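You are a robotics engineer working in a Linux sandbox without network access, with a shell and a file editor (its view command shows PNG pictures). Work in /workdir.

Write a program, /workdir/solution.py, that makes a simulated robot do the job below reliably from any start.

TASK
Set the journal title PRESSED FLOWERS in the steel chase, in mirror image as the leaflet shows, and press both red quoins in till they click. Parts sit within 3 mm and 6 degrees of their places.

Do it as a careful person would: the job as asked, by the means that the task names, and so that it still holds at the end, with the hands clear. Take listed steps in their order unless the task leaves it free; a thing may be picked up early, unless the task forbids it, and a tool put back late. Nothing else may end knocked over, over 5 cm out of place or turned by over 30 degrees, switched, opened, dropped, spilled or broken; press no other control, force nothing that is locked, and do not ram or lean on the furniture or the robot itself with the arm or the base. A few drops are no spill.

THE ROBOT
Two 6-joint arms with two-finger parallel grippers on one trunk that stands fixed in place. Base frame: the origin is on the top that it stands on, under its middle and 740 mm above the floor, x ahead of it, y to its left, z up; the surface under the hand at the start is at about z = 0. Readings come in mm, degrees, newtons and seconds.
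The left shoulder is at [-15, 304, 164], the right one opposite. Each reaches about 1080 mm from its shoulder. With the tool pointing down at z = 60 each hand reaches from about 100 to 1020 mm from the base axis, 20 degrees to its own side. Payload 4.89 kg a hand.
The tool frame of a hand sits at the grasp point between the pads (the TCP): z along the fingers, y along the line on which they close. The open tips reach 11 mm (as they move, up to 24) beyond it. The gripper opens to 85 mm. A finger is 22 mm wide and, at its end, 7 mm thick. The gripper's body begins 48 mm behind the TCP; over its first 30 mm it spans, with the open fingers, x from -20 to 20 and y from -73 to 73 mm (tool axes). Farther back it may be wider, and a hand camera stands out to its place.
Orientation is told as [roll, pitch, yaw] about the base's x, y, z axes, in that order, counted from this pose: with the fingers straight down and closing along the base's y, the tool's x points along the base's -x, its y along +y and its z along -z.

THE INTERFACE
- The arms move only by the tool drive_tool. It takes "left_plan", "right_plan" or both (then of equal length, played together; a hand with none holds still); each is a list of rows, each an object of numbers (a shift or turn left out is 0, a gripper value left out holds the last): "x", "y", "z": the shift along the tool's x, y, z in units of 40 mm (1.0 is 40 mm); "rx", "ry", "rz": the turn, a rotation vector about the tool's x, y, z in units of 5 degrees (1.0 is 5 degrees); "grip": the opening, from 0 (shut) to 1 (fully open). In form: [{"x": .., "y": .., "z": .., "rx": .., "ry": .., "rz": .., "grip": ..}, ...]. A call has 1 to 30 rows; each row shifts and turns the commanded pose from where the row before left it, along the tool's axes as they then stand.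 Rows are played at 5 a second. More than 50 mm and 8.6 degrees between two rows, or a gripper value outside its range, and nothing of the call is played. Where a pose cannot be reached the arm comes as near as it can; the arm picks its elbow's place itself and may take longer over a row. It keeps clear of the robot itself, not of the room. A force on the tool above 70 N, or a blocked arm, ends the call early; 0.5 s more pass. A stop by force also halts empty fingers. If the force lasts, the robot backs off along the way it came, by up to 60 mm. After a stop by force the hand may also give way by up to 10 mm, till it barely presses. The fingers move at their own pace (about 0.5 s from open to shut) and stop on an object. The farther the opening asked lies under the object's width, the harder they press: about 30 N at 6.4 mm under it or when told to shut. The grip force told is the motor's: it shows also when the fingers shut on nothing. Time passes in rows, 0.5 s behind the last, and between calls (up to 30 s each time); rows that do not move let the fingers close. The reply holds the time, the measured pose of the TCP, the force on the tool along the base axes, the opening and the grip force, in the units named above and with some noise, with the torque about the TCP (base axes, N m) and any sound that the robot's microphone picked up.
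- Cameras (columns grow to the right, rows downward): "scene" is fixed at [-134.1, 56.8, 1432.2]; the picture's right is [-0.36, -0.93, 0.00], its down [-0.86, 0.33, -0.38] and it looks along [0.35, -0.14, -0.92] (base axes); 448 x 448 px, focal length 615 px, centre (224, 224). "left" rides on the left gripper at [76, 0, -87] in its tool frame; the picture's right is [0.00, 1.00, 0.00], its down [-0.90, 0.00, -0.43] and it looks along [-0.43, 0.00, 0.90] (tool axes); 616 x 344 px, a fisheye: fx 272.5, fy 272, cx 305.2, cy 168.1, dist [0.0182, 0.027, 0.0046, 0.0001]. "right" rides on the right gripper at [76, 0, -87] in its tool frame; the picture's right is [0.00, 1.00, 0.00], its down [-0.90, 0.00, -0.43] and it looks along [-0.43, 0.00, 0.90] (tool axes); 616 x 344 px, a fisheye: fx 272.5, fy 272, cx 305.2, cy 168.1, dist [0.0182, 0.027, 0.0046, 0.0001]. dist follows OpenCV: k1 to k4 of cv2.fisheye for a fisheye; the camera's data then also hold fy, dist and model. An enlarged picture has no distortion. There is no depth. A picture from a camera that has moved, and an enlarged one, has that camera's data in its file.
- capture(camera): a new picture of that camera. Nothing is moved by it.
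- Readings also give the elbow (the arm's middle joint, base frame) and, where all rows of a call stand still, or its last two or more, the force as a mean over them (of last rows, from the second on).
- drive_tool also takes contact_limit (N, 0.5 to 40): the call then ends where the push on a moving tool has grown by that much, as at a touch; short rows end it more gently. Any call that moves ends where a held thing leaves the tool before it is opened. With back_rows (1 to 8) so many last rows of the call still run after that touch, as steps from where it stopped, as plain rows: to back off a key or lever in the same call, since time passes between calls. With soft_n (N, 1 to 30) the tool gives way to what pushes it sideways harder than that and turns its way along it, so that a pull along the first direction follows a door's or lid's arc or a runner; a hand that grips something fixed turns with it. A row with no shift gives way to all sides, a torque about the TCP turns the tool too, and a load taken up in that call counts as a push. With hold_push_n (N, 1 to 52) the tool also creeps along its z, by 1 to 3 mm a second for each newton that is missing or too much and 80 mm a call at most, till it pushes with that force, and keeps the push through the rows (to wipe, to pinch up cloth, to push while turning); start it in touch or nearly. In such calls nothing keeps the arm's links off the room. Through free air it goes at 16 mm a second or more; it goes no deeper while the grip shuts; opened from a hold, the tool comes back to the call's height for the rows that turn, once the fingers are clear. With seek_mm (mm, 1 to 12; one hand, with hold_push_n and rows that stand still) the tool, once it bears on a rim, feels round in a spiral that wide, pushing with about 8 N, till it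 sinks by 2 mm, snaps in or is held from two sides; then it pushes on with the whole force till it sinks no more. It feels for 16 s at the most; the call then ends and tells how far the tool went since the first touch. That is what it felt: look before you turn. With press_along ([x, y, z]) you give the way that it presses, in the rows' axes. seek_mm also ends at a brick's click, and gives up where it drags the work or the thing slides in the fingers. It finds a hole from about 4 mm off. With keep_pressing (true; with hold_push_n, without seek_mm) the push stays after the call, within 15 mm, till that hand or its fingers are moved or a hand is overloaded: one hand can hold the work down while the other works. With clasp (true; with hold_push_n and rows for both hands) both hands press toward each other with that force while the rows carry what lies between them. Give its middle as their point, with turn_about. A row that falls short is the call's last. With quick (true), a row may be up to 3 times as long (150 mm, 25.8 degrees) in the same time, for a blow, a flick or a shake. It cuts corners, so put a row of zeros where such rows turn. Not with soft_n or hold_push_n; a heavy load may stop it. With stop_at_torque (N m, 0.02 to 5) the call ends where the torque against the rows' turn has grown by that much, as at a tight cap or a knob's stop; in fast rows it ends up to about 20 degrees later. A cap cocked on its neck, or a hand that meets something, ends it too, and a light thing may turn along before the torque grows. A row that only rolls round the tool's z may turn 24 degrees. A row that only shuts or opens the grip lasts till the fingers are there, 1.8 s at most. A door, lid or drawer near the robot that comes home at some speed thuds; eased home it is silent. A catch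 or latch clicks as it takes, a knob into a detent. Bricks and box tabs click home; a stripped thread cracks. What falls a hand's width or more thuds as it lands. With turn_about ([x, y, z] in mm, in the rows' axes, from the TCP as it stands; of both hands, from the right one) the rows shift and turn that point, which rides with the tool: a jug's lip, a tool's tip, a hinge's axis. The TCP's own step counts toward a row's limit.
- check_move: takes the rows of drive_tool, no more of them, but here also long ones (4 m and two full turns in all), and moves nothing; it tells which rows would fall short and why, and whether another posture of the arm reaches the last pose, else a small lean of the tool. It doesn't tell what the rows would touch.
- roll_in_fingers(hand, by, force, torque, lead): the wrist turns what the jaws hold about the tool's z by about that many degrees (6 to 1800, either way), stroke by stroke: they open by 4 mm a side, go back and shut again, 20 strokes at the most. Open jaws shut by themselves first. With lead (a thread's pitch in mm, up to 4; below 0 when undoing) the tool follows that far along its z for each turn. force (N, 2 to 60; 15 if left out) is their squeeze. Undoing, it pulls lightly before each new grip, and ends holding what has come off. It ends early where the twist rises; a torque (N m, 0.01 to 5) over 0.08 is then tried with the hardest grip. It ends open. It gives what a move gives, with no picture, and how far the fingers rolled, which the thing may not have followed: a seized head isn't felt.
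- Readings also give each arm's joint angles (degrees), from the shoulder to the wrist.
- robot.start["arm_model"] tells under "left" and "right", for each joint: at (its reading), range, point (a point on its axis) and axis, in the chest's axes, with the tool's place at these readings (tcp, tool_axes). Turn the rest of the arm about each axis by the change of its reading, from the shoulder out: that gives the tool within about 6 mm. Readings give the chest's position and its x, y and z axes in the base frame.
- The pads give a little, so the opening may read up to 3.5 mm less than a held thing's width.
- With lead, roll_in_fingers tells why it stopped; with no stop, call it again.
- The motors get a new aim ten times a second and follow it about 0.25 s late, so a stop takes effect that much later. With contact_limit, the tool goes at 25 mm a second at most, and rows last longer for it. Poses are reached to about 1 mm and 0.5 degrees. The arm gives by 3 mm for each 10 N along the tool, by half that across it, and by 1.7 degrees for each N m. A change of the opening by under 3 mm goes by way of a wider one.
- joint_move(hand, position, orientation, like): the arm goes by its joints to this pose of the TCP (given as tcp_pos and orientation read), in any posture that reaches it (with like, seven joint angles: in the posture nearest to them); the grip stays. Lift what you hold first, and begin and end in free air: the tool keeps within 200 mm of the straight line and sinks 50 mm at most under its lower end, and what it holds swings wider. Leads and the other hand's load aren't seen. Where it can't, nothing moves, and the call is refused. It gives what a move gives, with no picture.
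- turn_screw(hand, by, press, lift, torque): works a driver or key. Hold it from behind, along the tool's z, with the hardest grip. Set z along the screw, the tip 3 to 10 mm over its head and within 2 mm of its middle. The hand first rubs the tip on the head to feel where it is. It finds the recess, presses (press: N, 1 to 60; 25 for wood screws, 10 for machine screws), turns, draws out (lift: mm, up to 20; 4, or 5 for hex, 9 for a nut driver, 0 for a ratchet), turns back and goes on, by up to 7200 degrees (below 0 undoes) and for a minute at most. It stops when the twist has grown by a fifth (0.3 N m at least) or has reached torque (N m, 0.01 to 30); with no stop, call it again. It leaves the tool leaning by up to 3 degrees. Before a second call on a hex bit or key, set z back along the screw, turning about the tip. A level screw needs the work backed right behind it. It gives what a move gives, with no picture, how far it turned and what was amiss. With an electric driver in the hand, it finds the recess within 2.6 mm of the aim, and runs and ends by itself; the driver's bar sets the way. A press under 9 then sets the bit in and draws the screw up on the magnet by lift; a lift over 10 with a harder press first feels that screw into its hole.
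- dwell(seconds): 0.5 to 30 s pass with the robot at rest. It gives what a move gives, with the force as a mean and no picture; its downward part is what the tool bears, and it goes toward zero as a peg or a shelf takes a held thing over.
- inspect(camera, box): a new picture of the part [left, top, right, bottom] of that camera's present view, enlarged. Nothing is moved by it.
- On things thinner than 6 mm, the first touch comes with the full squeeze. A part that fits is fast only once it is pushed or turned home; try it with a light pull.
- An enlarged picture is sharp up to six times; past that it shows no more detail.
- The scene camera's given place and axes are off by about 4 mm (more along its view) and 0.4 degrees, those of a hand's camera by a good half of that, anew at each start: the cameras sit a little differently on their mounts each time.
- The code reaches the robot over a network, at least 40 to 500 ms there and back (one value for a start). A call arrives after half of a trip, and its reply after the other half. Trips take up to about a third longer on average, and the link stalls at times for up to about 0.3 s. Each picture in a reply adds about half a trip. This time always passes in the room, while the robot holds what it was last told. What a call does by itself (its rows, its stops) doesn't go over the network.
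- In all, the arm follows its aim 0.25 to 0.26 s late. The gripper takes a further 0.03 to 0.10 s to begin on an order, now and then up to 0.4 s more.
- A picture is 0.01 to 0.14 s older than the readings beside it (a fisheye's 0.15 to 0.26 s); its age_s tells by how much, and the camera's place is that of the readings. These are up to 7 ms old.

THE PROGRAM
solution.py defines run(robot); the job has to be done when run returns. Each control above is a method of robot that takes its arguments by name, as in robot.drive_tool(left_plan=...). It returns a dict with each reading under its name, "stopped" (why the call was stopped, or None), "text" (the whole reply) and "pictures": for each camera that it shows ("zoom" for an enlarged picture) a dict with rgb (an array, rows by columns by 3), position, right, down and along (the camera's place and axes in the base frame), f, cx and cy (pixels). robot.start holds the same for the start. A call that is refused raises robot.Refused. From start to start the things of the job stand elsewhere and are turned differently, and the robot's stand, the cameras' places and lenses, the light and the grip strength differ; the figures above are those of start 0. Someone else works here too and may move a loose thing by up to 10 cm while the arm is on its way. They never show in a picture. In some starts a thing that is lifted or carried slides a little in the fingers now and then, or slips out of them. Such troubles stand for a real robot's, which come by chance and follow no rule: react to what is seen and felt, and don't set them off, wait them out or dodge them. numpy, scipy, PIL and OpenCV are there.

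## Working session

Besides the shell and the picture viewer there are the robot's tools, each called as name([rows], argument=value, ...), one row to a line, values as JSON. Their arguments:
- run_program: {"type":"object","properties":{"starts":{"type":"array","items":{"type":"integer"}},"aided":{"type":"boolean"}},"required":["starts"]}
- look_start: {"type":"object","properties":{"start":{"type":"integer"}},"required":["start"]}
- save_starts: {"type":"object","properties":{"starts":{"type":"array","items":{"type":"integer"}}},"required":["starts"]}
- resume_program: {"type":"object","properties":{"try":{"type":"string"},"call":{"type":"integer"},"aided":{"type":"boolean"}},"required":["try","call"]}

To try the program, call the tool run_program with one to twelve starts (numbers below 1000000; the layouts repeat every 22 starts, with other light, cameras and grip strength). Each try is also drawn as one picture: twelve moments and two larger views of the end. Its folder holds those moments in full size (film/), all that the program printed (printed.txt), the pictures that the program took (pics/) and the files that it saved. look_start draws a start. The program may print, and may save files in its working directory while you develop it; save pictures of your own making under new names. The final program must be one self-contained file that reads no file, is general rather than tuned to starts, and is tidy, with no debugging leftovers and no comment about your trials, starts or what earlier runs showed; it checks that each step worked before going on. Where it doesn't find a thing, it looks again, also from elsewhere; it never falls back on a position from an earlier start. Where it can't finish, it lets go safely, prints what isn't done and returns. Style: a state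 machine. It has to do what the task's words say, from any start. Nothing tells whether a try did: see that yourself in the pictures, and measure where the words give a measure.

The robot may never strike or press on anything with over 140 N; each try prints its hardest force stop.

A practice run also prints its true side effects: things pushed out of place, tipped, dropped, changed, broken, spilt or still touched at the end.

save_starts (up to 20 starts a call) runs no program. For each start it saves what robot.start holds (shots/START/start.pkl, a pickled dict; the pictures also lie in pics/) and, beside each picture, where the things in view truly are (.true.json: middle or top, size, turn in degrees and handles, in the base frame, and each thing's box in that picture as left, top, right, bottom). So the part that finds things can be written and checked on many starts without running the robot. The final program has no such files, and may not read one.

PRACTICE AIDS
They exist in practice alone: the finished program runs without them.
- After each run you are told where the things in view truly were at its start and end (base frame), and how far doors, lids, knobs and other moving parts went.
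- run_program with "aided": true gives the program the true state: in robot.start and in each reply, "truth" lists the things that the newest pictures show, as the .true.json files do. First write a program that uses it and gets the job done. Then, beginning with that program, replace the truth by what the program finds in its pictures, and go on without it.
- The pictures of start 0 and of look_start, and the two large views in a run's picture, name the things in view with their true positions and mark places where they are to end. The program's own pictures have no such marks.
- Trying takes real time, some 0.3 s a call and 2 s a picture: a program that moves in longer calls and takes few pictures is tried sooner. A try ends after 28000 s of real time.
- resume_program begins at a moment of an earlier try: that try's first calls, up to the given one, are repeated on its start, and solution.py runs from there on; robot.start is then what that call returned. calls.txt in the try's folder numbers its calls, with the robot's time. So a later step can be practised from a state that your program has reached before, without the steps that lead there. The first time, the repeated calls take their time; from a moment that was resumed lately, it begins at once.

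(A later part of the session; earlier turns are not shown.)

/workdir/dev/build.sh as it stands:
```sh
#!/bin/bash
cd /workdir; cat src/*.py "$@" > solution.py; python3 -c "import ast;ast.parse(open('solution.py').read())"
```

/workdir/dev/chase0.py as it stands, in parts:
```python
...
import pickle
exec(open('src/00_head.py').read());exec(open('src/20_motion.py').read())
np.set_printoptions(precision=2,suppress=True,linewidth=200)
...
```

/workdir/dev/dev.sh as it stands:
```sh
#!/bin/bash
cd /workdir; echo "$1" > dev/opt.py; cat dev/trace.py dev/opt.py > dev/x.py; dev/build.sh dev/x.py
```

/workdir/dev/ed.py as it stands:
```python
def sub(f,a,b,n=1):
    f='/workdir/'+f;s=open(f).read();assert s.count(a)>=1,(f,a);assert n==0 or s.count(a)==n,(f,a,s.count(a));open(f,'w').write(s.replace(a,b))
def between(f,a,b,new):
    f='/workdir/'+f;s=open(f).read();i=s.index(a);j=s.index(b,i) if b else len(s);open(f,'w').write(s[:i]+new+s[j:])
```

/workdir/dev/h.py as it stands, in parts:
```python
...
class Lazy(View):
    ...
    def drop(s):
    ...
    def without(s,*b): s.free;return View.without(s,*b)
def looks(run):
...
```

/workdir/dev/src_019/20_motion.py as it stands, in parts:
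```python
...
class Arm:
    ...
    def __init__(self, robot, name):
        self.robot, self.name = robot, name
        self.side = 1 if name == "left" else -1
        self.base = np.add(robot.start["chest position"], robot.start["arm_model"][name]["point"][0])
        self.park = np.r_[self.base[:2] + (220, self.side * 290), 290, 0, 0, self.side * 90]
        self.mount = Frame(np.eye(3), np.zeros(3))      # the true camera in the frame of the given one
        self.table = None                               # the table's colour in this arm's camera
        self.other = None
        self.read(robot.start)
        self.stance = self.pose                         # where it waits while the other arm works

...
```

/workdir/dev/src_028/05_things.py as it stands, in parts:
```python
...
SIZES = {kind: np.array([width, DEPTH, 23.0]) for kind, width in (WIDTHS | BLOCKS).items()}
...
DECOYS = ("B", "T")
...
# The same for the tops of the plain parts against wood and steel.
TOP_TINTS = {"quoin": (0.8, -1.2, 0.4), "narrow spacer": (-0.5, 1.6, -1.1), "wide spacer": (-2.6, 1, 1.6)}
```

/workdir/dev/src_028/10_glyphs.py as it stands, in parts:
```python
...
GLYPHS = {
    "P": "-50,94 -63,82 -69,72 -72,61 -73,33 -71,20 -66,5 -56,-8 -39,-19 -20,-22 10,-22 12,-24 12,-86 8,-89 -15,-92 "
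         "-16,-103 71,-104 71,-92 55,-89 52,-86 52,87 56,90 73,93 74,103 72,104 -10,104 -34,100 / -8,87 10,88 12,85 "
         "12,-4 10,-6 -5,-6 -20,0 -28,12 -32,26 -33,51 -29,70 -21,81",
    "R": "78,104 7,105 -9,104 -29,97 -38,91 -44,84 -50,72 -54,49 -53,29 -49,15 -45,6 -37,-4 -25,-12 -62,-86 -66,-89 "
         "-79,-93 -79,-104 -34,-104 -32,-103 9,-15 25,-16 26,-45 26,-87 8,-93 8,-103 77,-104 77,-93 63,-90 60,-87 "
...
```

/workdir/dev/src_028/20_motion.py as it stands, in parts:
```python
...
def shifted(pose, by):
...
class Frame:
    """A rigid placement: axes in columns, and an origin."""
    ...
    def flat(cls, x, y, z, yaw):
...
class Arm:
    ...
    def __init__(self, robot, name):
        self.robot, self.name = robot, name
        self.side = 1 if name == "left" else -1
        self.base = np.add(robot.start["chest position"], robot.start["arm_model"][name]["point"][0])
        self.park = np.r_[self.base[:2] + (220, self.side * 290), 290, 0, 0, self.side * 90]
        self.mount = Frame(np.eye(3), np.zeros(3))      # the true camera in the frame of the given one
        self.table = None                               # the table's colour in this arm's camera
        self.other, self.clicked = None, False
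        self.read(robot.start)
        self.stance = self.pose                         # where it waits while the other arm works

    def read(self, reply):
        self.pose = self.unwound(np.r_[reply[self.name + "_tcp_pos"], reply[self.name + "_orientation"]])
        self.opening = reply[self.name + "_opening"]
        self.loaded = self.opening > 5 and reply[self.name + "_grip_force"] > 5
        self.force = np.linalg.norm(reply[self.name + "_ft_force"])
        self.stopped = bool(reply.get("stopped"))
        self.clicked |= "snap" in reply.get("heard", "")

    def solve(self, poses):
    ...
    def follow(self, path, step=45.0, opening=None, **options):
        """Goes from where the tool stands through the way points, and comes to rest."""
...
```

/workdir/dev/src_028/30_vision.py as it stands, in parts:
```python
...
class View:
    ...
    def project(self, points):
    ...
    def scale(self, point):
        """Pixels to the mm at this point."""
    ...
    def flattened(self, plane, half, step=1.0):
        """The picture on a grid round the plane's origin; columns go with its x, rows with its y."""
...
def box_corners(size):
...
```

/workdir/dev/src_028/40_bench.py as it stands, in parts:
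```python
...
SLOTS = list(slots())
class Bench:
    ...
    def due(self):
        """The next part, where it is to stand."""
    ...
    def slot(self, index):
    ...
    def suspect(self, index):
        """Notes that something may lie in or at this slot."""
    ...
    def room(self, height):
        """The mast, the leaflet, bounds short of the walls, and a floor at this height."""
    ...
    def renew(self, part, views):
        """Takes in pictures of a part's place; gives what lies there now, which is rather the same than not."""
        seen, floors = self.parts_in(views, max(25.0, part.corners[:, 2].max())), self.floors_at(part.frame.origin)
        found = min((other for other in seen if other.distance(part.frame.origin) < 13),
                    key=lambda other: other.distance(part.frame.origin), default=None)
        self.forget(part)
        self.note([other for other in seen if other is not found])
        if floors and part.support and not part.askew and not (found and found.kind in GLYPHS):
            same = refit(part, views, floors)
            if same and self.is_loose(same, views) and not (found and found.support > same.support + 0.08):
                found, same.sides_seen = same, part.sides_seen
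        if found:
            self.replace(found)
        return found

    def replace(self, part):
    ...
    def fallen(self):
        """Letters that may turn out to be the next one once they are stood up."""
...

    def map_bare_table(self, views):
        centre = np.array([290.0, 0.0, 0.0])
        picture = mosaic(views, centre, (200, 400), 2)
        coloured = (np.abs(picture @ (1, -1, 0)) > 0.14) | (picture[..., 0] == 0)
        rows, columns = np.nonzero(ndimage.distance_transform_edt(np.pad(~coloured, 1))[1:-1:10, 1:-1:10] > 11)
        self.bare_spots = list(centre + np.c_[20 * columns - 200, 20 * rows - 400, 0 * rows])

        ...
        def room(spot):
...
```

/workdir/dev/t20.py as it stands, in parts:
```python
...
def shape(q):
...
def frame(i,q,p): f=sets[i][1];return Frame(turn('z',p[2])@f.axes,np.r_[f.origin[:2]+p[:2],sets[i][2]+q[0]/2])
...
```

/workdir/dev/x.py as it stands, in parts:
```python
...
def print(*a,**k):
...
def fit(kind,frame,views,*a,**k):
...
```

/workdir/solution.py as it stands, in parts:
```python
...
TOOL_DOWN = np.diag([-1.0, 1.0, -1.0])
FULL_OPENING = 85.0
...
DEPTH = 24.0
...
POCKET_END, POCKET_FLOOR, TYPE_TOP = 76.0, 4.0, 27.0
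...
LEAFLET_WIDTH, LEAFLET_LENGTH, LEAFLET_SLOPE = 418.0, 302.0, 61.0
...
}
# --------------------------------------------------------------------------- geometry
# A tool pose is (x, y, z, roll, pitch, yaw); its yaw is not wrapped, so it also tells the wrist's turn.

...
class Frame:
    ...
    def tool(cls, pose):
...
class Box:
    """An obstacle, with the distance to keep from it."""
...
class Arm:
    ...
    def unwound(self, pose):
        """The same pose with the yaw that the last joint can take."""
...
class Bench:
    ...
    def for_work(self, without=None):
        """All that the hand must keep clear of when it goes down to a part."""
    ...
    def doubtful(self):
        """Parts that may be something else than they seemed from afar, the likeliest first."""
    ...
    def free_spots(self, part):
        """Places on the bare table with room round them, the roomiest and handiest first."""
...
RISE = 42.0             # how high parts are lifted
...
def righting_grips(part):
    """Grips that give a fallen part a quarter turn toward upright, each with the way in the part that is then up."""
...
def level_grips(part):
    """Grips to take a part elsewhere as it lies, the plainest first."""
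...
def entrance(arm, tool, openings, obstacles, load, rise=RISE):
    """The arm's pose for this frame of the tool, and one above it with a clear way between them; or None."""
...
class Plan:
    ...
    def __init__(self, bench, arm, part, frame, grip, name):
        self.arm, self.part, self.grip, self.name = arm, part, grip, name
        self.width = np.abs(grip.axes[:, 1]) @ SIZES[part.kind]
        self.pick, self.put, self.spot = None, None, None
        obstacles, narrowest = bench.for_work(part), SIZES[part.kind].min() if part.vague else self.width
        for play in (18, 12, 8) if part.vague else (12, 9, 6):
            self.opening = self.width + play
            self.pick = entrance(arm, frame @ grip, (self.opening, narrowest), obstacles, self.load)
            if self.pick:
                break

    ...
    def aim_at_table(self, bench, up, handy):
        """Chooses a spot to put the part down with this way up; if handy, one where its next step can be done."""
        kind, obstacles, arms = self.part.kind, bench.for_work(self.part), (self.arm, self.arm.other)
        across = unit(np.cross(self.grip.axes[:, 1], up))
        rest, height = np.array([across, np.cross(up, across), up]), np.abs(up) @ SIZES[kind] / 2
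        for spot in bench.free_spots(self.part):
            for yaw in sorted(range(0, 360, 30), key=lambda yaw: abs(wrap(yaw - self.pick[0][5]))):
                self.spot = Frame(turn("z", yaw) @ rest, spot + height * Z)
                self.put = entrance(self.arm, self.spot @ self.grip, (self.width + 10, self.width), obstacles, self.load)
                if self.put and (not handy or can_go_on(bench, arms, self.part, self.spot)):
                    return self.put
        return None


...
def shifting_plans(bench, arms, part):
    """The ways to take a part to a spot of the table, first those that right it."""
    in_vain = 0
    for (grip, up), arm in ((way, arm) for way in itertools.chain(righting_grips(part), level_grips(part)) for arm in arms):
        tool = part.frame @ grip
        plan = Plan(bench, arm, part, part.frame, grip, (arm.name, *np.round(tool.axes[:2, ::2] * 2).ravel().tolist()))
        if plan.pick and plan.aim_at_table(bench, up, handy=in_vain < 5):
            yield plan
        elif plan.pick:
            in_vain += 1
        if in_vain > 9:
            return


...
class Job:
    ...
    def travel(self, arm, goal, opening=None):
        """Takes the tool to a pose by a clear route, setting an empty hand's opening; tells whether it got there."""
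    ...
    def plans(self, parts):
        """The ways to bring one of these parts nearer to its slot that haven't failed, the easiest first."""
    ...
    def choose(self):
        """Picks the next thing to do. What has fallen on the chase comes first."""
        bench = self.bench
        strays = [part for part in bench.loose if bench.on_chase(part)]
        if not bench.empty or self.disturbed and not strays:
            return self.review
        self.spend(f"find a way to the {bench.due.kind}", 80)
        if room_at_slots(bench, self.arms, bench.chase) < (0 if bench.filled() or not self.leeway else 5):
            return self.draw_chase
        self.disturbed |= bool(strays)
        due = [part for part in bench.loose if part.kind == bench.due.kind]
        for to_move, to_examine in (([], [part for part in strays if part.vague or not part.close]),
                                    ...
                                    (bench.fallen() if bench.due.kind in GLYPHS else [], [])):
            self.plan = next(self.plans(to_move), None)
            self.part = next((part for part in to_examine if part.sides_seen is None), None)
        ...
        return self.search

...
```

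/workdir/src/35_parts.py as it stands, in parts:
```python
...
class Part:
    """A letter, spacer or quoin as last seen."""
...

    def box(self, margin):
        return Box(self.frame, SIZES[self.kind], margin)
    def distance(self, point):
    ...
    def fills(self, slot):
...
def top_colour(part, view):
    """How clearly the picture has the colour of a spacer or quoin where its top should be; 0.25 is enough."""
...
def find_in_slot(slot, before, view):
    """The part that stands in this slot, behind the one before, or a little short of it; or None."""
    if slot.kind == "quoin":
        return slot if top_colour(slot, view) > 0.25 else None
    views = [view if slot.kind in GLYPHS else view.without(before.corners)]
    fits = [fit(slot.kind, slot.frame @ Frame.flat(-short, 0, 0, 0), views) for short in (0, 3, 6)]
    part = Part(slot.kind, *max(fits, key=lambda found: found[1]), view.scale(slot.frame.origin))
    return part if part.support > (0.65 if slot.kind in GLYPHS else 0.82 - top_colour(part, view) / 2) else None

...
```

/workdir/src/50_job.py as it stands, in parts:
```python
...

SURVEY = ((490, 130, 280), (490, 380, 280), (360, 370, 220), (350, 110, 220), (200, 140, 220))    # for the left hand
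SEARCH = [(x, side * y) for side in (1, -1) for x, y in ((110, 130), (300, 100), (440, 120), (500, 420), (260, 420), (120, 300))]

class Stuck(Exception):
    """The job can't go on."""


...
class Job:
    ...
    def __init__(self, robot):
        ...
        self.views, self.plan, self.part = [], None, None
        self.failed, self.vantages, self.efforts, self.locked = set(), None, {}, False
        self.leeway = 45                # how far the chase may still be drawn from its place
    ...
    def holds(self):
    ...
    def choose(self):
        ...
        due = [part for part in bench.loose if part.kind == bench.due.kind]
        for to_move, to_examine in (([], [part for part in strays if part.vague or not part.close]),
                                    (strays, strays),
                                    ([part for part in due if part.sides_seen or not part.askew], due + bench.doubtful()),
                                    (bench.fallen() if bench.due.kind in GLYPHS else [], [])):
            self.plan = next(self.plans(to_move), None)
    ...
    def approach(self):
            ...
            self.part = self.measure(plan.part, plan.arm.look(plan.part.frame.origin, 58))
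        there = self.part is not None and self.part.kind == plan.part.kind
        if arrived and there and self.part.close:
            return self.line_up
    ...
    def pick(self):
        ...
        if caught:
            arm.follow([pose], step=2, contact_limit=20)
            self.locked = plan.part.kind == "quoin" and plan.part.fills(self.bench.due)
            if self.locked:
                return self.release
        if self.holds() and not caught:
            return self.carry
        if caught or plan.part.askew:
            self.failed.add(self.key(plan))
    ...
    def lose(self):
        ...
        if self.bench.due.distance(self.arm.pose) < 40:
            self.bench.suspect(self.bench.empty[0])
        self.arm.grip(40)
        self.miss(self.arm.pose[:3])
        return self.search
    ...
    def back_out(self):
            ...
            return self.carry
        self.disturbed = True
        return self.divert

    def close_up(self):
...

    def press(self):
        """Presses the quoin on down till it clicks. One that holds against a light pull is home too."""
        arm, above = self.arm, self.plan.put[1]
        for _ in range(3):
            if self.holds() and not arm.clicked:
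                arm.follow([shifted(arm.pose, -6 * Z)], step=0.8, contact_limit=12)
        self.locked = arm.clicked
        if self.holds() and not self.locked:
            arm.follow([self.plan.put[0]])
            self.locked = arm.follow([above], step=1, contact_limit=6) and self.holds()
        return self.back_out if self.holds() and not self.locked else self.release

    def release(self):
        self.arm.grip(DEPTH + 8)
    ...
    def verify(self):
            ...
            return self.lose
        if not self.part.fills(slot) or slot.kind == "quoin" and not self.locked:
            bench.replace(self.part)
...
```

View /workdir/dev/v.png

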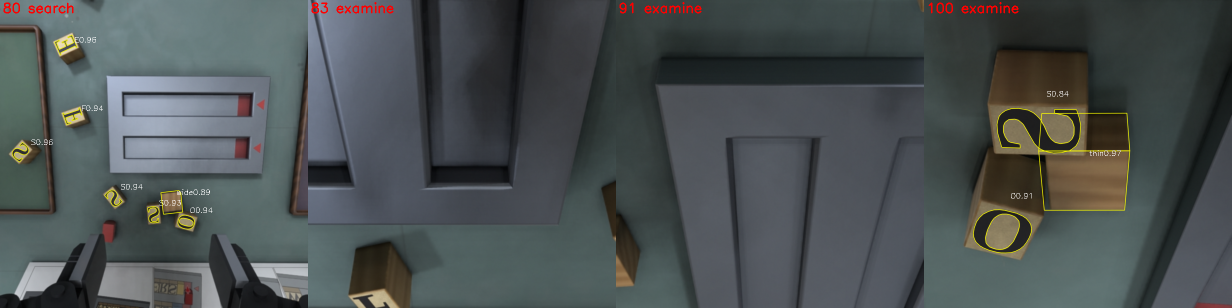

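```bash
cd /workdir && cat > dev/e.py <<'EOF'
exec(open('/workdir/dev/ed.py').read())
sub('src/20_motion.py','''        self.other, self.clicked = None, False
''','''        self.other = None
        self.clicked = False                            # whether a quoin has clicked home, and not popped out since
''')
sub('src/20_motion.py','''        self.clicked |= "snap" in reply.get("heard", "")
''','''        heard = reply.get("heard") or ""
        self.clicked = (self.clicked or "snap" in heard) and "pop" not in heard
''')
J='src/50_job.py'
sub(J,"self.failed, self.vantages, self.efforts, self.locked = set(), None, {}, False","self.failed, self.vantages, self.efforts = set(), None, {}")
sub(J,'''            arm.follow([pose], step=2, contact_limit=20)
            self.locked = plan.part.kind == "quoin" and plan.part.fills(self.bench.due)
            if self.locked:
                return self.release
        if self.holds() and not caught:
            return self.carry
''','''            arm.follow([pose], step=2, contact_limit=20)
        elif self.holds():
            return self.carry
''')
between(J,'    def press(self):','    def release(self):','''    def press(self):
        """Presses the quoin on down till it clicks, then bears on it, since a light pull would free it again."""
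        arm = self.arm
        for _ in range(3):
            if self.holds() and not arm.clicked:
                arm.follow([shifted(arm.pose, -6 * Z)], step=0.8, contact_limit=12)
        if self.holds() and arm.clicked:
            arm.follow([shifted(arm.pose, -2.5 * Z)])
        return self.back_out if self.holds() and not arm.clicked else self.release

''')
sub(J,'''slot.kind == "quoin" and not self.locked''','''slot.kind == "quoin" and not self.arm.clicked''')
sub(J,'''        self.disturbed = True
        return self.divert
''','''        self.bench.suspect(self.bench.empty[0])
        return self.divert
''')
sub(J,'''        for to_move, to_examine in (([], [part''','''        fallen = bench.fallen() if bench.due.kind in GLYPHS else []
        for to_move, to_examine in (([], [part''')
sub(J,'''                                    (bench.fallen() if bench.due.kind in GLYPHS else [], [])):''','''                                    (fallen, []), (bench.crowding(due + fallen), [])):''')
sub(J,'''        there = self.part is not None and self.part.kind == plan.part.kind
''','''        there = self.part is not None and self.part.may_be(plan.part.kind)
''')
sub('src/35_parts.py','''    def box(self, margin):''','''    def may_be(self, kind):
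        return self.kind == kind or self.unread and kind not in TOP_TINTS

    def box(self, margin):''')
sub('src/35_parts.py','''    if slot.kind == "quoin":
        return slot if top_colour(slot, view) > 0.25 else None
    views = [view if slot.kind in GLYPHS else view.without(before.corners)]
    fits = [fit(slot.kind, slot.frame @ Frame.flat(-short, 0, 0, 0), views) for short in (0, 3, 6)]
    part = Part(slot.kind, *max(fits, key=lambda found: found[1]), view.scale(slot.frame.origin))
''','''    scale = view.scale(slot.frame.origin)
    if slot.kind == "quoin":
        return Part(slot.kind, slot.frame, 0.5, scale) if top_colour(slot, view) > 0.25 else None
    views = [view if slot.kind in GLYPHS else view.without(before.corners)]
    fits = [fit(slot.kind, slot.frame @ Frame.flat(-short, 0, 0, 0), views) for short in (0, 3, 6)]
    part = Part(slot.kind, *max(fits, key=lambda found: found[1]), scale)
''')
B='src/40_bench.py'
sub(B,'''        if found:
            self.replace(found)
''','''        if not found and self.due.kind == "quoin" and part.distance(self.due.frame.origin) < 7:
            found = find_in_slot(self.due, None, views[0])
        if found:
            self.replace(found)
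''')
sub(B,'''    def map_bare_table(self, views):''','''    def crowding(self, parts):
        """Parts that may be moved, and lie so near one of these that the fingers have no room."""
        return [other for other in self.loose if not other.unread and other.kind not in DECOYS
                and any(0 < part.distance(other.frame.origin) < 42 for part in parts)]

    def map_bare_table(self, views):''')
EOF
python3 dev/e.py && grep -n "locked" src/*.py; cat > dev/t.py <<'EOF'
exec(open('dev/h.py').read())
import glob
for r in sorted(glob.glob('runs/028_*')):
    out=[]
    for v in looks(r):
        b=v.job.bench
        if b.chase is None or v.state in('survey','calibrate'): continue
        for i in (16,17):
            s=b.slot(i)
            if v.state in('examine','approach','verify','review') and v.scale(s.frame.origin)>2.5 and np.abs(v.project(s.frame.origin)-v.centre).max()<(150 if v.state!='review' else 400):
                out.append(f"{v.n}{v.state[:3]}{i}{'F' if i not in b.empty else 'D' if i==b.empty[0] else ''}:{top_colour(s,v):.2f}")
        v.drop()
    print(r[5:],' '.join(out))
EOF
python3 dev/t.py
```

```text
src/40_bench.py:47:        """Counts a slot and those behind it as empty again, unless their row is locked."""
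028_start101 138rev16:0.49 138rev17:0.50 332ver16:0.10 738rev16:0.47 738rev17:0.39 760ver17:0.12 818ver17:0.01 821rev16D:0.34 821rev17:0.27 849ver16D:0.79 874ver17D:0.73 877rev16F:0.68 877rev17F:0.70
028_start102 245ver16:0.13 265exa16:-0.03 550ver17:0.10 596ver17:0.02 599rev16D:0.35 599rev17:0.26 626ver16D:0.68 670app16F:0.73 670app17D:0.46 696rev16F:0.78 696rev17D:0.38 746ver17D:0.77 749rev16F:0.78 749rev17F:0.79
028_start103 76app16:0.13 96rev16:0.33 96rev17:0.27 181ver16:0.55 181ver17:0.40 250exa16:0.12 258exa16:0.12 261exa16:0.12 287rev16:0.37 287rev17:0.38 301exa17:0.00 389ver16:0.12 410exa17:0.11 436rev16:0.44 436rev17:0.40 669ver17:0.12 672rev16D:0.31 672rev17:0.41 695ver16D:0.81 749ver17D:0.82 752rev16F:0.74 752rev17F:0.76
028_start105 123exa16:0.12 123exa17:0.12 160rev16:0.47 160rev17:0.40 265exa16:0.43 268exa16:0.82 268exa17:0.76 297rev16:0.21 297rev17:0.20 405ver16:0.13 727exa17:0.13 736rev16:0.40 736rev17:0.25 767app17:0.11 810ver17:0.12 872ver17:0.14 876rev16D:0.43 876rev17:0.27 925ver16D:0.89 952ver17D:0.50 955rev16F:0.69 955rev17F:0.69
028_start107 94exa16:0.11 94exa17:0.11 103exa16:0.12
028_start109 307exa17:0.14 316exa16:0.14 352rev16:0.38 352rev17:0.35 407ver16:0.14 918ver17:-0.05 921rev16D:0.43 921rev17:0.58 959app16D:0.42 967app16D:0.15 970app16D:0.15 979app16D:0.47 987app16D:0.13 990app16D:0.14 995app16D:0.14 1024rev16D:0.38 1024rev17:0.32 1051ver16D:0.54 1138ver17D:0.52 1142rev16F:0.67 1142rev17F:0.59
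028_start110 189ver16:0.50 189ver17:0.33 282exa16:0.13 298app17:0.14 320ver16:0.11 323rev16:0.25 323rev17:0.30 559ver17:0.13 631ver17:0.01 634rev16D:0.39 634rev17:0.46 829ver16D:0.84 935ver17D:0.56 938rev16F:0.79 938rev17F:0.70
028_start112 332exa16:0.12 341rev16:0.23 341rev17:0.20 403ver16:0.15 520rev16:0.37 520rev17:0.36 705ver16:0.26 705ver17:0.54 791ver17:0.14 821exa17:0.15 860rev16:0.23 860rev17:0.22 892ver17:0.03 895rev16D:0.29 895rev17:0.27 940rev16D:0.72 940rev17:0.19 994rev16D:0.72 994rev17:0.38 1047rev16D:0.73 1047rev17:0.26 1099rev16D:0.73 1099rev17:0.26
028_start95 259exa16:0.11 267rev16:0.25 267rev17:0.22 325ver16:0.12 377exa17:0.14 447rev16:0.38 447rev17:0.25 815ver17:0.15 850exa17:0.14 859rev16:0.45 859rev17:0.45 862app17:0.15 875app17:0.57 886app17:0.08 889app16:0.04 889app17:0.02 950ver17:-0.04 953rev16D:0.38 953rev17:0.34 982ver16D:0.80 1071rev16F:0.65 1071rev17D:0.40 1101ver17D:0.79 1104rev16F:0.66 1104rev17F:0.68
028_start97 150exa16:0.13 150exa17:0.13 155rev16:0.14 155rev17:0.14 237exa16:0.11 240exa16:0.59 240exa17:0.16 291rev16:0.25 291rev17:0.24 459ver16:0.14 563exa17:0.78 566exa17:0.13 571rev16:0.35 571rev17:0.31 679exa16:0.62 679exa17:0.51 1002exa17:0.13 1013app17:0.15 1035ver17:0.14 1039rev16:0.34 1039rev17:0.28 1100ver17:0.13 1103rev16D:0.25 1103rev17:0.21 1147ver16D:0.73 1217app16F:0.88 1217app17D:0.05 1245rev16F:0.66 1245rev17D:0.28 1298ver17D:0.77 1301rev16F:0.66 1301rev17F:0.70
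028_start98 110exa16:0.11 110exa17:0.11 143rev16:0.19 143rev17:0.17 331exa17:0.11 360rev16:0.19 360rev17:0.16 387ver16:0.08 494ver16:0.23 494ver17:0.50 615exa17:0.11 623exa17:0.11 650exa17:0.12 658exa17:0.11 704rev16:0.32 704rev17:0.25 715exa17:0.43 718exa16:0.84 718exa17:0.79 795ver17:0.13 895ver17:0.12 898rev16D:0.34 898rev17:0.31 921ver16D:0.81 974ver17D:0.75 977rev16F:0.69 977rev17F:0.70
028_start99 154exa16:0.77 157exa16:0.69 157exa17:0.74 200rev16:0.19 200rev17:0.19 286exa16:0.11 318app16:0.15 344rev16:0.17 344rev17:0.16 468exa17:0.01 575rev16:0.31 575rev17:0.30 631ver16:0.13 882ver17:0.12 909ver17:0.02 912rev16D:0.27 912rev17:0.23 937ver16D:0.84 960ver17D:0.79 963rev16F:0.71 963rev17F:0.75
```

```bash
cd /workdir && cat > dev/t.py <<'EOF'
exec(open('dev/h.py').read())
import glob
def tc(part,view):
    size=SIZES[part.kind]
    mark=part.frame(box_corners((size+3)*(1,1,0))-size*Z/2)
    logs,seen=view.without(mark).flattened(part.frame@Frame.flat(0,0,size[2]/2+1,0),size[:2]/2-2)
    v=((logs-view.arm.table)@TOP_TINTS[part.kind])[seen]
    return f"{np.percentile(v,25):.2f}/{np.median(v):.2f}({len(v)})" if len(v) else '-'
for r in sorted(glob.glob('runs/028_*')):
    out=[]
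    for v in looks(r):
        b=v.job.bench
        if b.chase is None or v.state in('survey','calibrate'): continue
        for i in (16,17):
            s=b.slot(i)
            if v.state in('examine','approach','verify','review') and v.scale(s.frame.origin)>2.5 and np.abs(v.project(s.frame.origin)-v.centre).max()<(150 if v.state!='review' else 400) and (top_colour(s,v)>0.36 or b.empty[:1]==[i]):
                out.append(f"{v.n}{v.state[:3]}{i}{'F' if i not in b.empty else 'D' if i==b.empty[0] else ''}:{tc(s,v)}")
        v.drop()
    print(r[5:],' '.join(out))
EOF
python3 dev/t.py
```

```text
028_start101 138rev16:0.12/0.28(120) 138rev17:0.12/0.27(128) 738rev16:0.12/0.20(117) 738rev17:0.11/0.14(111) 821rev16D:0.11/0.16(136) 849ver16D:0.79/0.80(200) 874ver17D:0.73/0.73(189) 877rev16F:0.69/0.70(136) 877rev17F:0.70/0.73(128)
028_start102 599rev16D:0.10/0.22(131) 626ver16D:0.67/0.68(147) 670app16F:- 670app17D:0.12/0.26(33) 696rev16F:0.77/0.78(131) 696rev17D:0.11/0.15(131) 746ver17D:0.77/0.79(189) 749rev16F:0.78/0.78(131) 749rev17F:0.80/0.80(131)
028_start103 181ver16:- 181ver17:0.13/0.13(57) 287rev16:0.12/0.19(111) 287rev17:0.12/0.19(115) 436rev16:0.19/0.36(115) 436rev17:0.12/0.27(127) 672rev16D:0.13/0.27(123) 672rev17:0.12/0.22(126) 695ver16D:0.81/0.82(189) 749ver17D:0.81/0.83(189) 752rev16F:0.74/0.74(127) 752rev17F:0.77/0.78(122)
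028_start105 160rev16:0.11/0.17(125) 160rev17:0.11/0.16(118) 265exa16:- 268exa16:- 268exa17:- 736rev16:0.12/0.29(128) 876rev16D:0.12/0.21(122) 925ver16D:0.89/0.90(168) 952ver17D:0.50/0.52(190) 955rev16F:0.70/0.72(131) 955rev17F:0.70/0.71(131)
028_start107 
028_start109 352rev16:0.14/0.18(131) 921rev16D:0.18/0.38(121) 921rev17:0.17/0.36(123) 959app16D:0.16/0.35(129) 967app16D:0.14/0.18(207) 970app16D:0.13/0.15(111) 979app16D:0.14/0.35(112) 987app16D:0.12/0.15(191) 990app16D:0.12/0.14(103) 995app16D:0.11/0.14(74) 1024rev16D:0.13/0.29(125) 1051ver16D:0.52/0.55(147) 1138ver17D:0.51/0.52(147) 1142rev16F:0.67/0.69(136) 1142rev17F:0.59/0.60(130)
028_start110 189ver16:- 634rev16D:0.14/0.22(125) 634rev17:0.18/0.41(120) 829ver16D:0.84/0.85(168) 935ver17D:0.56/0.56(191) 938rev16F:0.79/0.80(131) 938rev17F:0.72/0.72(123)
028_start112 520rev16:0.11/0.18(118) 705ver17:- 895rev16D:0.13/0.18(131) 940rev16D:0.73/0.73(131) 994rev16D:0.73/0.73(131) 994rev17:0.13/0.17(131) 1047rev16D:0.73/0.74(131) 1099rev16D:0.74/0.74(131)
028_start95 447rev16:0.12/0.26(136) 859rev16:0.15/0.27(134) 859rev17:0.14/0.30(131) 875app17:0.12/0.12(1) 953rev16D:0.12/0.24(131) 982ver16D:0.80/0.81(189) 1071rev16F:0.66/0.68(131) 1071rev17D:0.15/0.25(131) 1101ver17D:0.79/0.80(210) 1104rev16F:0.66/0.68(136) 1104rev17F:0.68/0.69(131)
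028_start97 240exa16:- 563exa17:- 679exa16:- 679exa17:0.57/0.57(1) 1103rev16D:0.11/0.15(130) 1147ver16D:0.72/0.74(148) 1217app16F:0.89/0.90(176) 1217app17D:0.02/0.05(146) 1245rev16F:0.68/0.69(121) 1245rev17D:0.12/0.15(123) 1298ver17D:0.75/0.77(147) 1301rev16F:0.68/0.69(115) 1301rev17F:0.70/0.71(116)
028_start98 494ver17:0.11/0.11(21) 715exa17:- 718exa16:- 718exa17:- 898rev16D:0.12/0.19(131) 921ver16D:0.81/0.82(189) 974ver17D:0.75/0.76(156) 977rev16F:0.70/0.71(131) 977rev17F:0.71/0.72(131)
028_start99 154exa16:- 157exa16:- 157exa17:- 912rev16D:0.13/0.23(131) 937ver16D:0.83/0.85(189) 960ver17D:0.79/0.80(168) 963rev16F:0.72/0.74(136) 963rev17F:0.75/0.76(131)
```

```bash
cd /workdir && cat > dev/e.py <<'EOF'
exec(open('/workdir/dev/ed.py').read())
between('src/35_parts.py','def top_colour(','def find_in_slot(','''def top_colour(part, view):
    """How clearly the picture has the colour of a spacer or quoin where its top should be; 0.25 is enough."""
    size = SIZES[part.kind]
    if part.kind == "quoin":        # the floor of its slot is red too
        view = view.without(part.frame(box_corners((size + 3) * (1, 1, 0)) - size * Z / 2))
    logs, seen = view.flattened(part.frame @ Frame.flat(0, 0, size[2] / 2 + 1, 0), size[:2] / 2 - (2, 3))
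    return np.percentile((logs[seen] - view.arm.table) @ TOP_TINTS[part.kind], 25) if seen.sum() > 20 else 0


''')
EOF
python3 dev/e.py; cat > dev/t.py <<'EOF'
exec(open('dev/h.py').read())
import glob
R=collections.defaultdict(list)
for r in sorted(glob.glob('runs/028_*')):
    for v in looks(r):
        b=v.job.bench
        if b.chase is None or v.state not in('verify','review'): continue
        for i in (7,15,16,17):
            s=b.slot(i)
            if v.state=='review': R[SLOTS[i][0],'rev',i not in b.empty].append(top_colour(s,v))
            elif b.empty[:1]==[i] and np.abs(v.project(s.frame.origin)-v.centre).max()<60 and v.scale(s.frame.origin)>4: R[SLOTS[i][0],'ver',True].append(top_colour(s,v))
        v.drop()
for k in sorted(R): print(k,np.sort(R[k]))
EOF
python3 dev/t.py
```

```text
('narrow spacer', 'rev', False) [-0.52 -0.5  -0.48 -0.48 -0.48 -0.48 -0.47 -0.47 -0.47 -0.47 -0.47 -0.47 -0.47 -0.46 -0.46 -0.46 -0.45 -0.44 -0.44 -0.44 -0.43 -0.43 -0.42 -0.41 -0.4  -0.39]
('narrow spacer', 'rev', True) [0.39 0.4  0.44 0.44 0.44 0.44 0.46 0.46 0.47 0.47 0.49 0.49 0.49 0.5  0.5  0.52 0.52 0.52 0.53 0.53 0.53 0.54 0.56 0.56 0.58 0.58 0.59 0.59 0.62]
('narrow spacer', 'ver', True) [0.42 0.53 0.6  0.61 0.64 0.72]
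('quoin', 'rev', False) [0.1  0.1  0.11 0.11 0.11 0.11 0.11 0.11 0.11 0.11 0.11 0.11 0.11 0.11 0.11 0.11 0.11 0.11 0.11 0.11 0.11 0.11 0.11 0.11 0.11 0.11 0.11 0.11 0.12 0.12 0.12
 0.12 0.12 0.12 0.12 0.12 0.12 0.12 0.12 0.12 0.12 0.12 0.12 0.12 0.12 0.12 0.12 0.12 0.12 0.13 0.13 0.13 0.13 0.13 0.13 0.13 0.13 0.13 0.13 0.13 0.13 0.13
 0.13 0.13 0.13 0.13 0.13 0.13 0.13 0.14 0.14 0.14 0.14 0.14 0.14 0.14 0.14 0.15 0.15 0.17 0.18 0.19 0.2  0.73 0.73 0.73 0.73]
('quoin', 'rev', True) [0.59 0.66 0.66 0.67 0.68 0.68 0.68 0.69 0.7  0.7  0.7  0.7  0.7  0.71 0.72 0.72 0.74 0.75 0.77 0.77 0.78 0.79 0.8 ]
('quoin', 'ver', True) [0.51 0.53 0.67 0.73 0.75 0.75 0.77 0.79 0.8  0.81 0.82 0.84 0.89]
('wide spacer', 'rev', False) [-1.63 -1.18 -1.02 -0.98 -0.93 -0.92 -0.85 -0.79 -0.74 -0.72 -0.71 -0.69 -0.6  -0.56 -0.19]
('wide spacer', 'rev', True) [0.55 0.56 0.62 0.64 0.64 0.65 0.65 0.67 0.67 0.67 0.68 0.68 0.68 0.68 0.68 0.68 0.68 0.69 0.69 0.71 0.72 0.75 0.75 0.76 0.77 0.77 0.79 0.8  0.81 0.81 0.82
 0.82 0.85 0.87 0.87 0.89 0.91 0.91 0.91 0.91]
('wide spacer', 'ver', True) [0.51 0.58 0.67 0.73 0.8  0.81 0.83 0.84 0.84 0.89 0.92]
```

```bash
cd /workdir && cat > dev/e.py <<'EOF'
exec(open('/workdir/dev/ed.py').read())
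P='src/35_parts.py'
sub(P,'where its top should be; 0.25 is enough."""','where its top should be."""')
sub(P,'top_colour(slot, view) > 0.25','top_colour(slot, view) > CLEAR_TINT',2)
sub('src/05_things.py','''"wide spacer": (-2.6, 1, 1.6)}
''','''"wide spacer": (-2.6, 1, 1.6)}
CLEAR_TINT = 0.3
''')
between('src/50_job.py','SURVEY = ','\n\nclass Stuck','''# Where the left hand goes to look over its half of the table, and the places that are searched for a missing part.
SURVEY = ((490, 130, 280), (490, 380, 280), (360, 370, 220), (350, 110, 220), (200, 140, 220))
SEARCH = ((120, 300), (120, -300), (110, -130), (300, -100), (260, -420), (500, -420), (440, -120),
          (440, 120), (500, 420), (260, 420), (300, 100), (110, 130))
''')
EOF
python3 dev/e.py; dev/build.sh; cat > dev/lint.py <<'EOF'
import ast,re,collections
s=open('/workdir/solution.py').read();t=ast.parse(s)
for i,l in enumerate(s.split('\n'),1):
    if len(l)>120 or l!=l.rstrip(): print('LONG',i,len(l),l)
defs=set()
for n in ast.walk(t):
    if isinstance(n,(ast.FunctionDef,ast.ClassDef)): defs.add(n.name)
    if isinstance(n,(ast.Import,ast.ImportFrom)): defs|={(a.asname or a.name) for a in n.names}
    if isinstance(n,ast.Name) and isinstance(n.ctx,ast.Store) and n.id.isupper(): defs.add(n.id)
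    if isinstance(n,ast.Attribute) and isinstance(n.ctx,ast.Store): defs.add(n.attr)
used={n.id for n in ast.walk(t) if isinstance(n,ast.Name) and isinstance(n.ctx,ast.Load)}|{n.attr for n in ast.walk(t) if isinstance(n,ast.Attribute) and isinstance(n.ctx,ast.Load)}
print('unused',sorted(d for d in defs-used if not d.startswith('__')))
for f in ast.walk(t):
    if isinstance(f,ast.FunctionDef):
        st={n.id for n in ast.walk(f) if isinstance(n,ast.Name) and isinstance(n.ctx,ast.Store)}|{a.arg for a in f.args.args}
        ld={n.id for n in ast.walk(f) if isinstance(n,ast.Name) and isinstance(n.ctx,ast.Load)}
        if st-ld-{'_','self'}: print('unused in',f.name,st-ld-{'_','self'})
import builtins
stored={n.id for n in ast.walk(t) if isinstance(n,ast.Name) and isinstance(n.ctx,ast.Store)}|{n.arg for n in ast.walk(t) if isinstance(n,ast.arg)}|defs|set(dir(builtins))
print('undefined',{n.id for n in ast.walk(t) if isinstance(n,ast.Name)}-stored)
print(len(s.split('\n')),'lines')
EOF
python3 dev/lint.py
```

```text
LONG 272 122         return self.unwound(np.r_[tool.origin, Rotation.from_matrix(tool.axes @ TOOL_DOWN).as_euler("xyz", degrees=True)])
LONG 639 121             best = (top, Frame.flat(*(centre[:2] + step * (np.array(at) - np.array(response.shape[::-1]) // 2)), 0, yaw))
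LONG 939 123         alike = [part for part in set_parts if wooden or part.kind in kinds] + parts * (wooden or "narrow spacer" in kinds)
LONG 1011 122         return [Box(Frame.flat(0, 0, height - 100, 0), (4000, 4000, 200), 0), Box(board, (LEAFLET_LENGTH, width, 140), 8),
LONG 1136 126     return [part.frame @ Frame.flat(0, 0, 0, yaw) for yaw in ((0,) if part.kind in GLYPHS and part.kind != "O" else (0, 180))]
LONG 1208 122         self.put = entrance(self.arm, tool, (DEPTH + 8, DEPTH), bench.for_work(self.part), self.load, RISE - POCKET_FLOOR)
LONG 1219 121                 self.put = entrance(self.arm, self.spot @ self.grip, (self.width + 10, self.width), obstacles, self.load)
LONG 1247 124     for (grip, up), arm in ((way, arm) for way in itertools.chain(righting_grips(part), level_grips(part)) for arm in arms):
LONG 1275 124     options = sorted(zip(rooms, shifts), key=lambda option: (-min(option[0], 7), np.linalg.norm(option[1]) - option[0] / 9))
LONG 1426 126                 if self.travel(arm, np.array([x, arm.side * y, z + 25 * again, 0, 13, -20 * arm.side * again]), FULL_OPENING):
LONG 1490 122                                     ([part for part in due if part.sides_seen or not part.askew], due + bench.doubtful()),
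unused []
undefined set()
1785 lines
```

```bash
cd /workdir && cat > dev/e.py <<'EOF'
exec(open('/workdir/dev/ed.py').read())
M,V,P,B,J=('src/'+n+'.py' for n in('20_motion','30_vision','35_parts','40_bench','50_job'))
sub(M,'''        return self.unwound(np.r_[tool.origin, Rotation.from_matrix(tool.axes @ TOOL_DOWN).as_euler("xyz", degrees=True)])
''','''        angles = Rotation.from_matrix(tool.axes @ TOOL_DOWN).as_euler("xyz", degrees=True)
        return self.unwound(np.r_[tool.origin, angles])
''')
sub(V,'''            best = (top, Frame.flat(*(centre[:2] + step * (np.array(at) - np.array(response.shape[::-1]) // 2)), 0, yaw))
''','''            offset = step * (np.array(at) - np.array(response.shape[::-1]) // 2)
            best = (top, Frame.flat(*(centre[:2] + offset), 0, yaw))
''')
sub(P,'''        alike = [part for part in set_parts if wooden or part.kind in kinds] + parts * (wooden or "narrow spacer" in kinds)
''','''        alike = [part for part in set_parts if wooden or part.kind in kinds]
        if wooden or "narrow spacer" in kinds:
            alike += parts
''')
sub(B,'''        return [Box(Frame.flat(0, 0, height - 100, 0), (4000, 4000, 200), 0), Box(board, (LEAFLET_LENGTH, width, 140), 8),
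''','''        return [Box(Frame.flat(0, 0, height - 100, 0), (4000, 4000, 200), 0),
                Box(board, (LEAFLET_LENGTH, width, 140), 8),
''')
sub(B,'''    return [part.frame @ Frame.flat(0, 0, 0, yaw) for yaw in ((0,) if part.kind in GLYPHS and part.kind != "O" else (0, 180))]
''','''    yaws = (0,) if part.kind in GLYPHS and part.kind != "O" else (0, 180)
    return [part.frame @ Frame.flat(0, 0, 0, yaw) for yaw in yaws]
''')
sub(B,'''        self.spot = None
        self.put = entrance(self.arm, tool, (DEPTH + 8, DEPTH), bench.for_work(self.part), self.load, RISE - POCKET_FLOOR)
''','''        self.spot, obstacles = None, bench.for_work(self.part)
        self.put = entrance(self.arm, tool, (DEPTH + 8, DEPTH), obstacles, self.load, RISE - POCKET_FLOOR)
''')
sub(B,'''        for spot in bench.free_spots(self.part):
''','''        openings = self.width + 10, self.width
        for spot in bench.free_spots(self.part):
''')
sub(B,"self.spot @ self.grip, (self.width + 10, self.width), obstacles","self.spot @ self.grip, openings, obstacles")
sub(B,'''    in_vain = 0
    for (grip, up), arm in ((way, arm) for way in itertools.chain(righting_grips(part), level_grips(part)) for arm in arms):
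''','''    in_vain, grips = 0, itertools.chain(righting_grips(part), level_grips(part))
    for (grip, up), arm in ((way, arm) for way in grips for arm in arms):
''')
sub(B,'''    options = sorted(zip(rooms, shifts), key=lambda option: (-min(option[0], 7), np.linalg.norm(option[1]) - option[0] / 9))
''','''    options = sorted(zip(rooms, shifts),
                     key=lambda option: (-min(option[0], 7), np.linalg.norm(option[1]) - option[0] / 9))
''')
sub(J,'''                if self.travel(arm, np.array([x, arm.side * y, z + 25 * again, 0, 13, -20 * arm.side * again]), FULL_OPENING):
''','''                pose = np.array([x, arm.side * y, z + 25 * again, 0, 13, -20 * arm.side * again])
                if self.travel(arm, pose, FULL_OPENING):
''')
between(J,'''        due = [part for part in bench.loose if part.kind == bench.due.kind]''','''            self.plan = next(self.plans(to_move), None)''','''        unclear = [part for part in strays if part.vague or not part.close]
        due = [part for part in bench.loose if part.kind == bench.due.kind]
        ready = [part for part in due if part.sides_seen or not part.askew]
        fallen = bench.fallen() if bench.due.kind in GLYPHS else []
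        for to_move, to_examine in (([], unclear), (strays, strays), (ready, due + bench.doubtful()), (fallen, []),
                                    (bench.crowding(due + fallen), [])):
''')
sub(M,'''# --------------------------------------------------------------------------- geometry''','''
# --------------------------------------------------------------------------- geometry''')
EOF
python3 dev/e.py; dev/build.sh; python3 dev/lint.py; sed -n 15,32p solution.py; sed -n 84,96p solution.py | cut -c1-100; rm -rf dev/src_031; cp -r src dev/src_031
```

```text
unused []
undefined set()
1795 lines
from scipy.spatial import ConvexHull
from scipy.spatial.transform import Rotation

# The robot.
X, Y, Z = np.eye(3)
TOOL_DOWN = np.diag([-1.0, 1.0, -1.0])
FULL_OPENING = 85.0
PAD_HALF_WIDTH = 11.0
CAMERA_AXES = np.array([[0.0, -0.902, -0.431], [1.0, 0.0, 0.0], [0.0, -0.431, 0.902]])   # in the tool frame
CAMERA_PLACE = np.array([76.0, 0.0, -87.5])
FISHEYE_FOCAL, FISHEYE_CENTRE, FISHEYE_SIZE = 275.0, np.array([305.0, 168.0]), np.array([616, 344])
MAST_POLE = (np.array([0.0, 0.0, 110.0]), np.array([-170.0, 0.0, 900.0]), 22.0)


# The job. A part's frame lies at its middle: x along the row, y up the letter, z out of its face.
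# The chase's frame lies on the table: x toward the closed end of its two pockets.
DEPTH = 24.0
WIDTHS = dict(P=17, R=18, E=16.5, S=16, D=19, F=15.5, L=15, O=19.5, W=24, B=17.5, T=18.5)
    "B": "-46,95 -56,87 -60,79 -64,67 -64,49 -60,35 -54,25 -47,17 -35,8 -49,4 -60,-3 -67,-10 -73,-21
         "-72,-70 -66,-81 -51,-95 -39,-100 -18,-104 75,-103 75,-92 60,-89 55,-85 55,87 60,90 75,93 7
         "-30,102 / -20,-4 -7,-1 16,-1 18,-3 18,-85 16,-87 -17,-87 -25,-83 -33,-72 -37,-53 -36,-30 -
         "-10,86 0,88 15,88 18,86 18,17 15,15 -5,15 -11,17 -20,25 -23,32 -25,48 -24,68 -18,81",
}

# --------------------------------------------------------------------------- geometry
# A tool pose is (x, y, z, roll, pitch, yaw); its yaw is not wrapped, so it also tells the wrist's t


def wrap(degrees):
    return (degrees + 180.0) % 360.0 - 180.0
```

```bash
cd /workdir && dev/dev.sh "LIMIT=2700"; df -h /workdir | tail -1
```

```text
/dev/vda        252G  4.2G   77G   6% /
```

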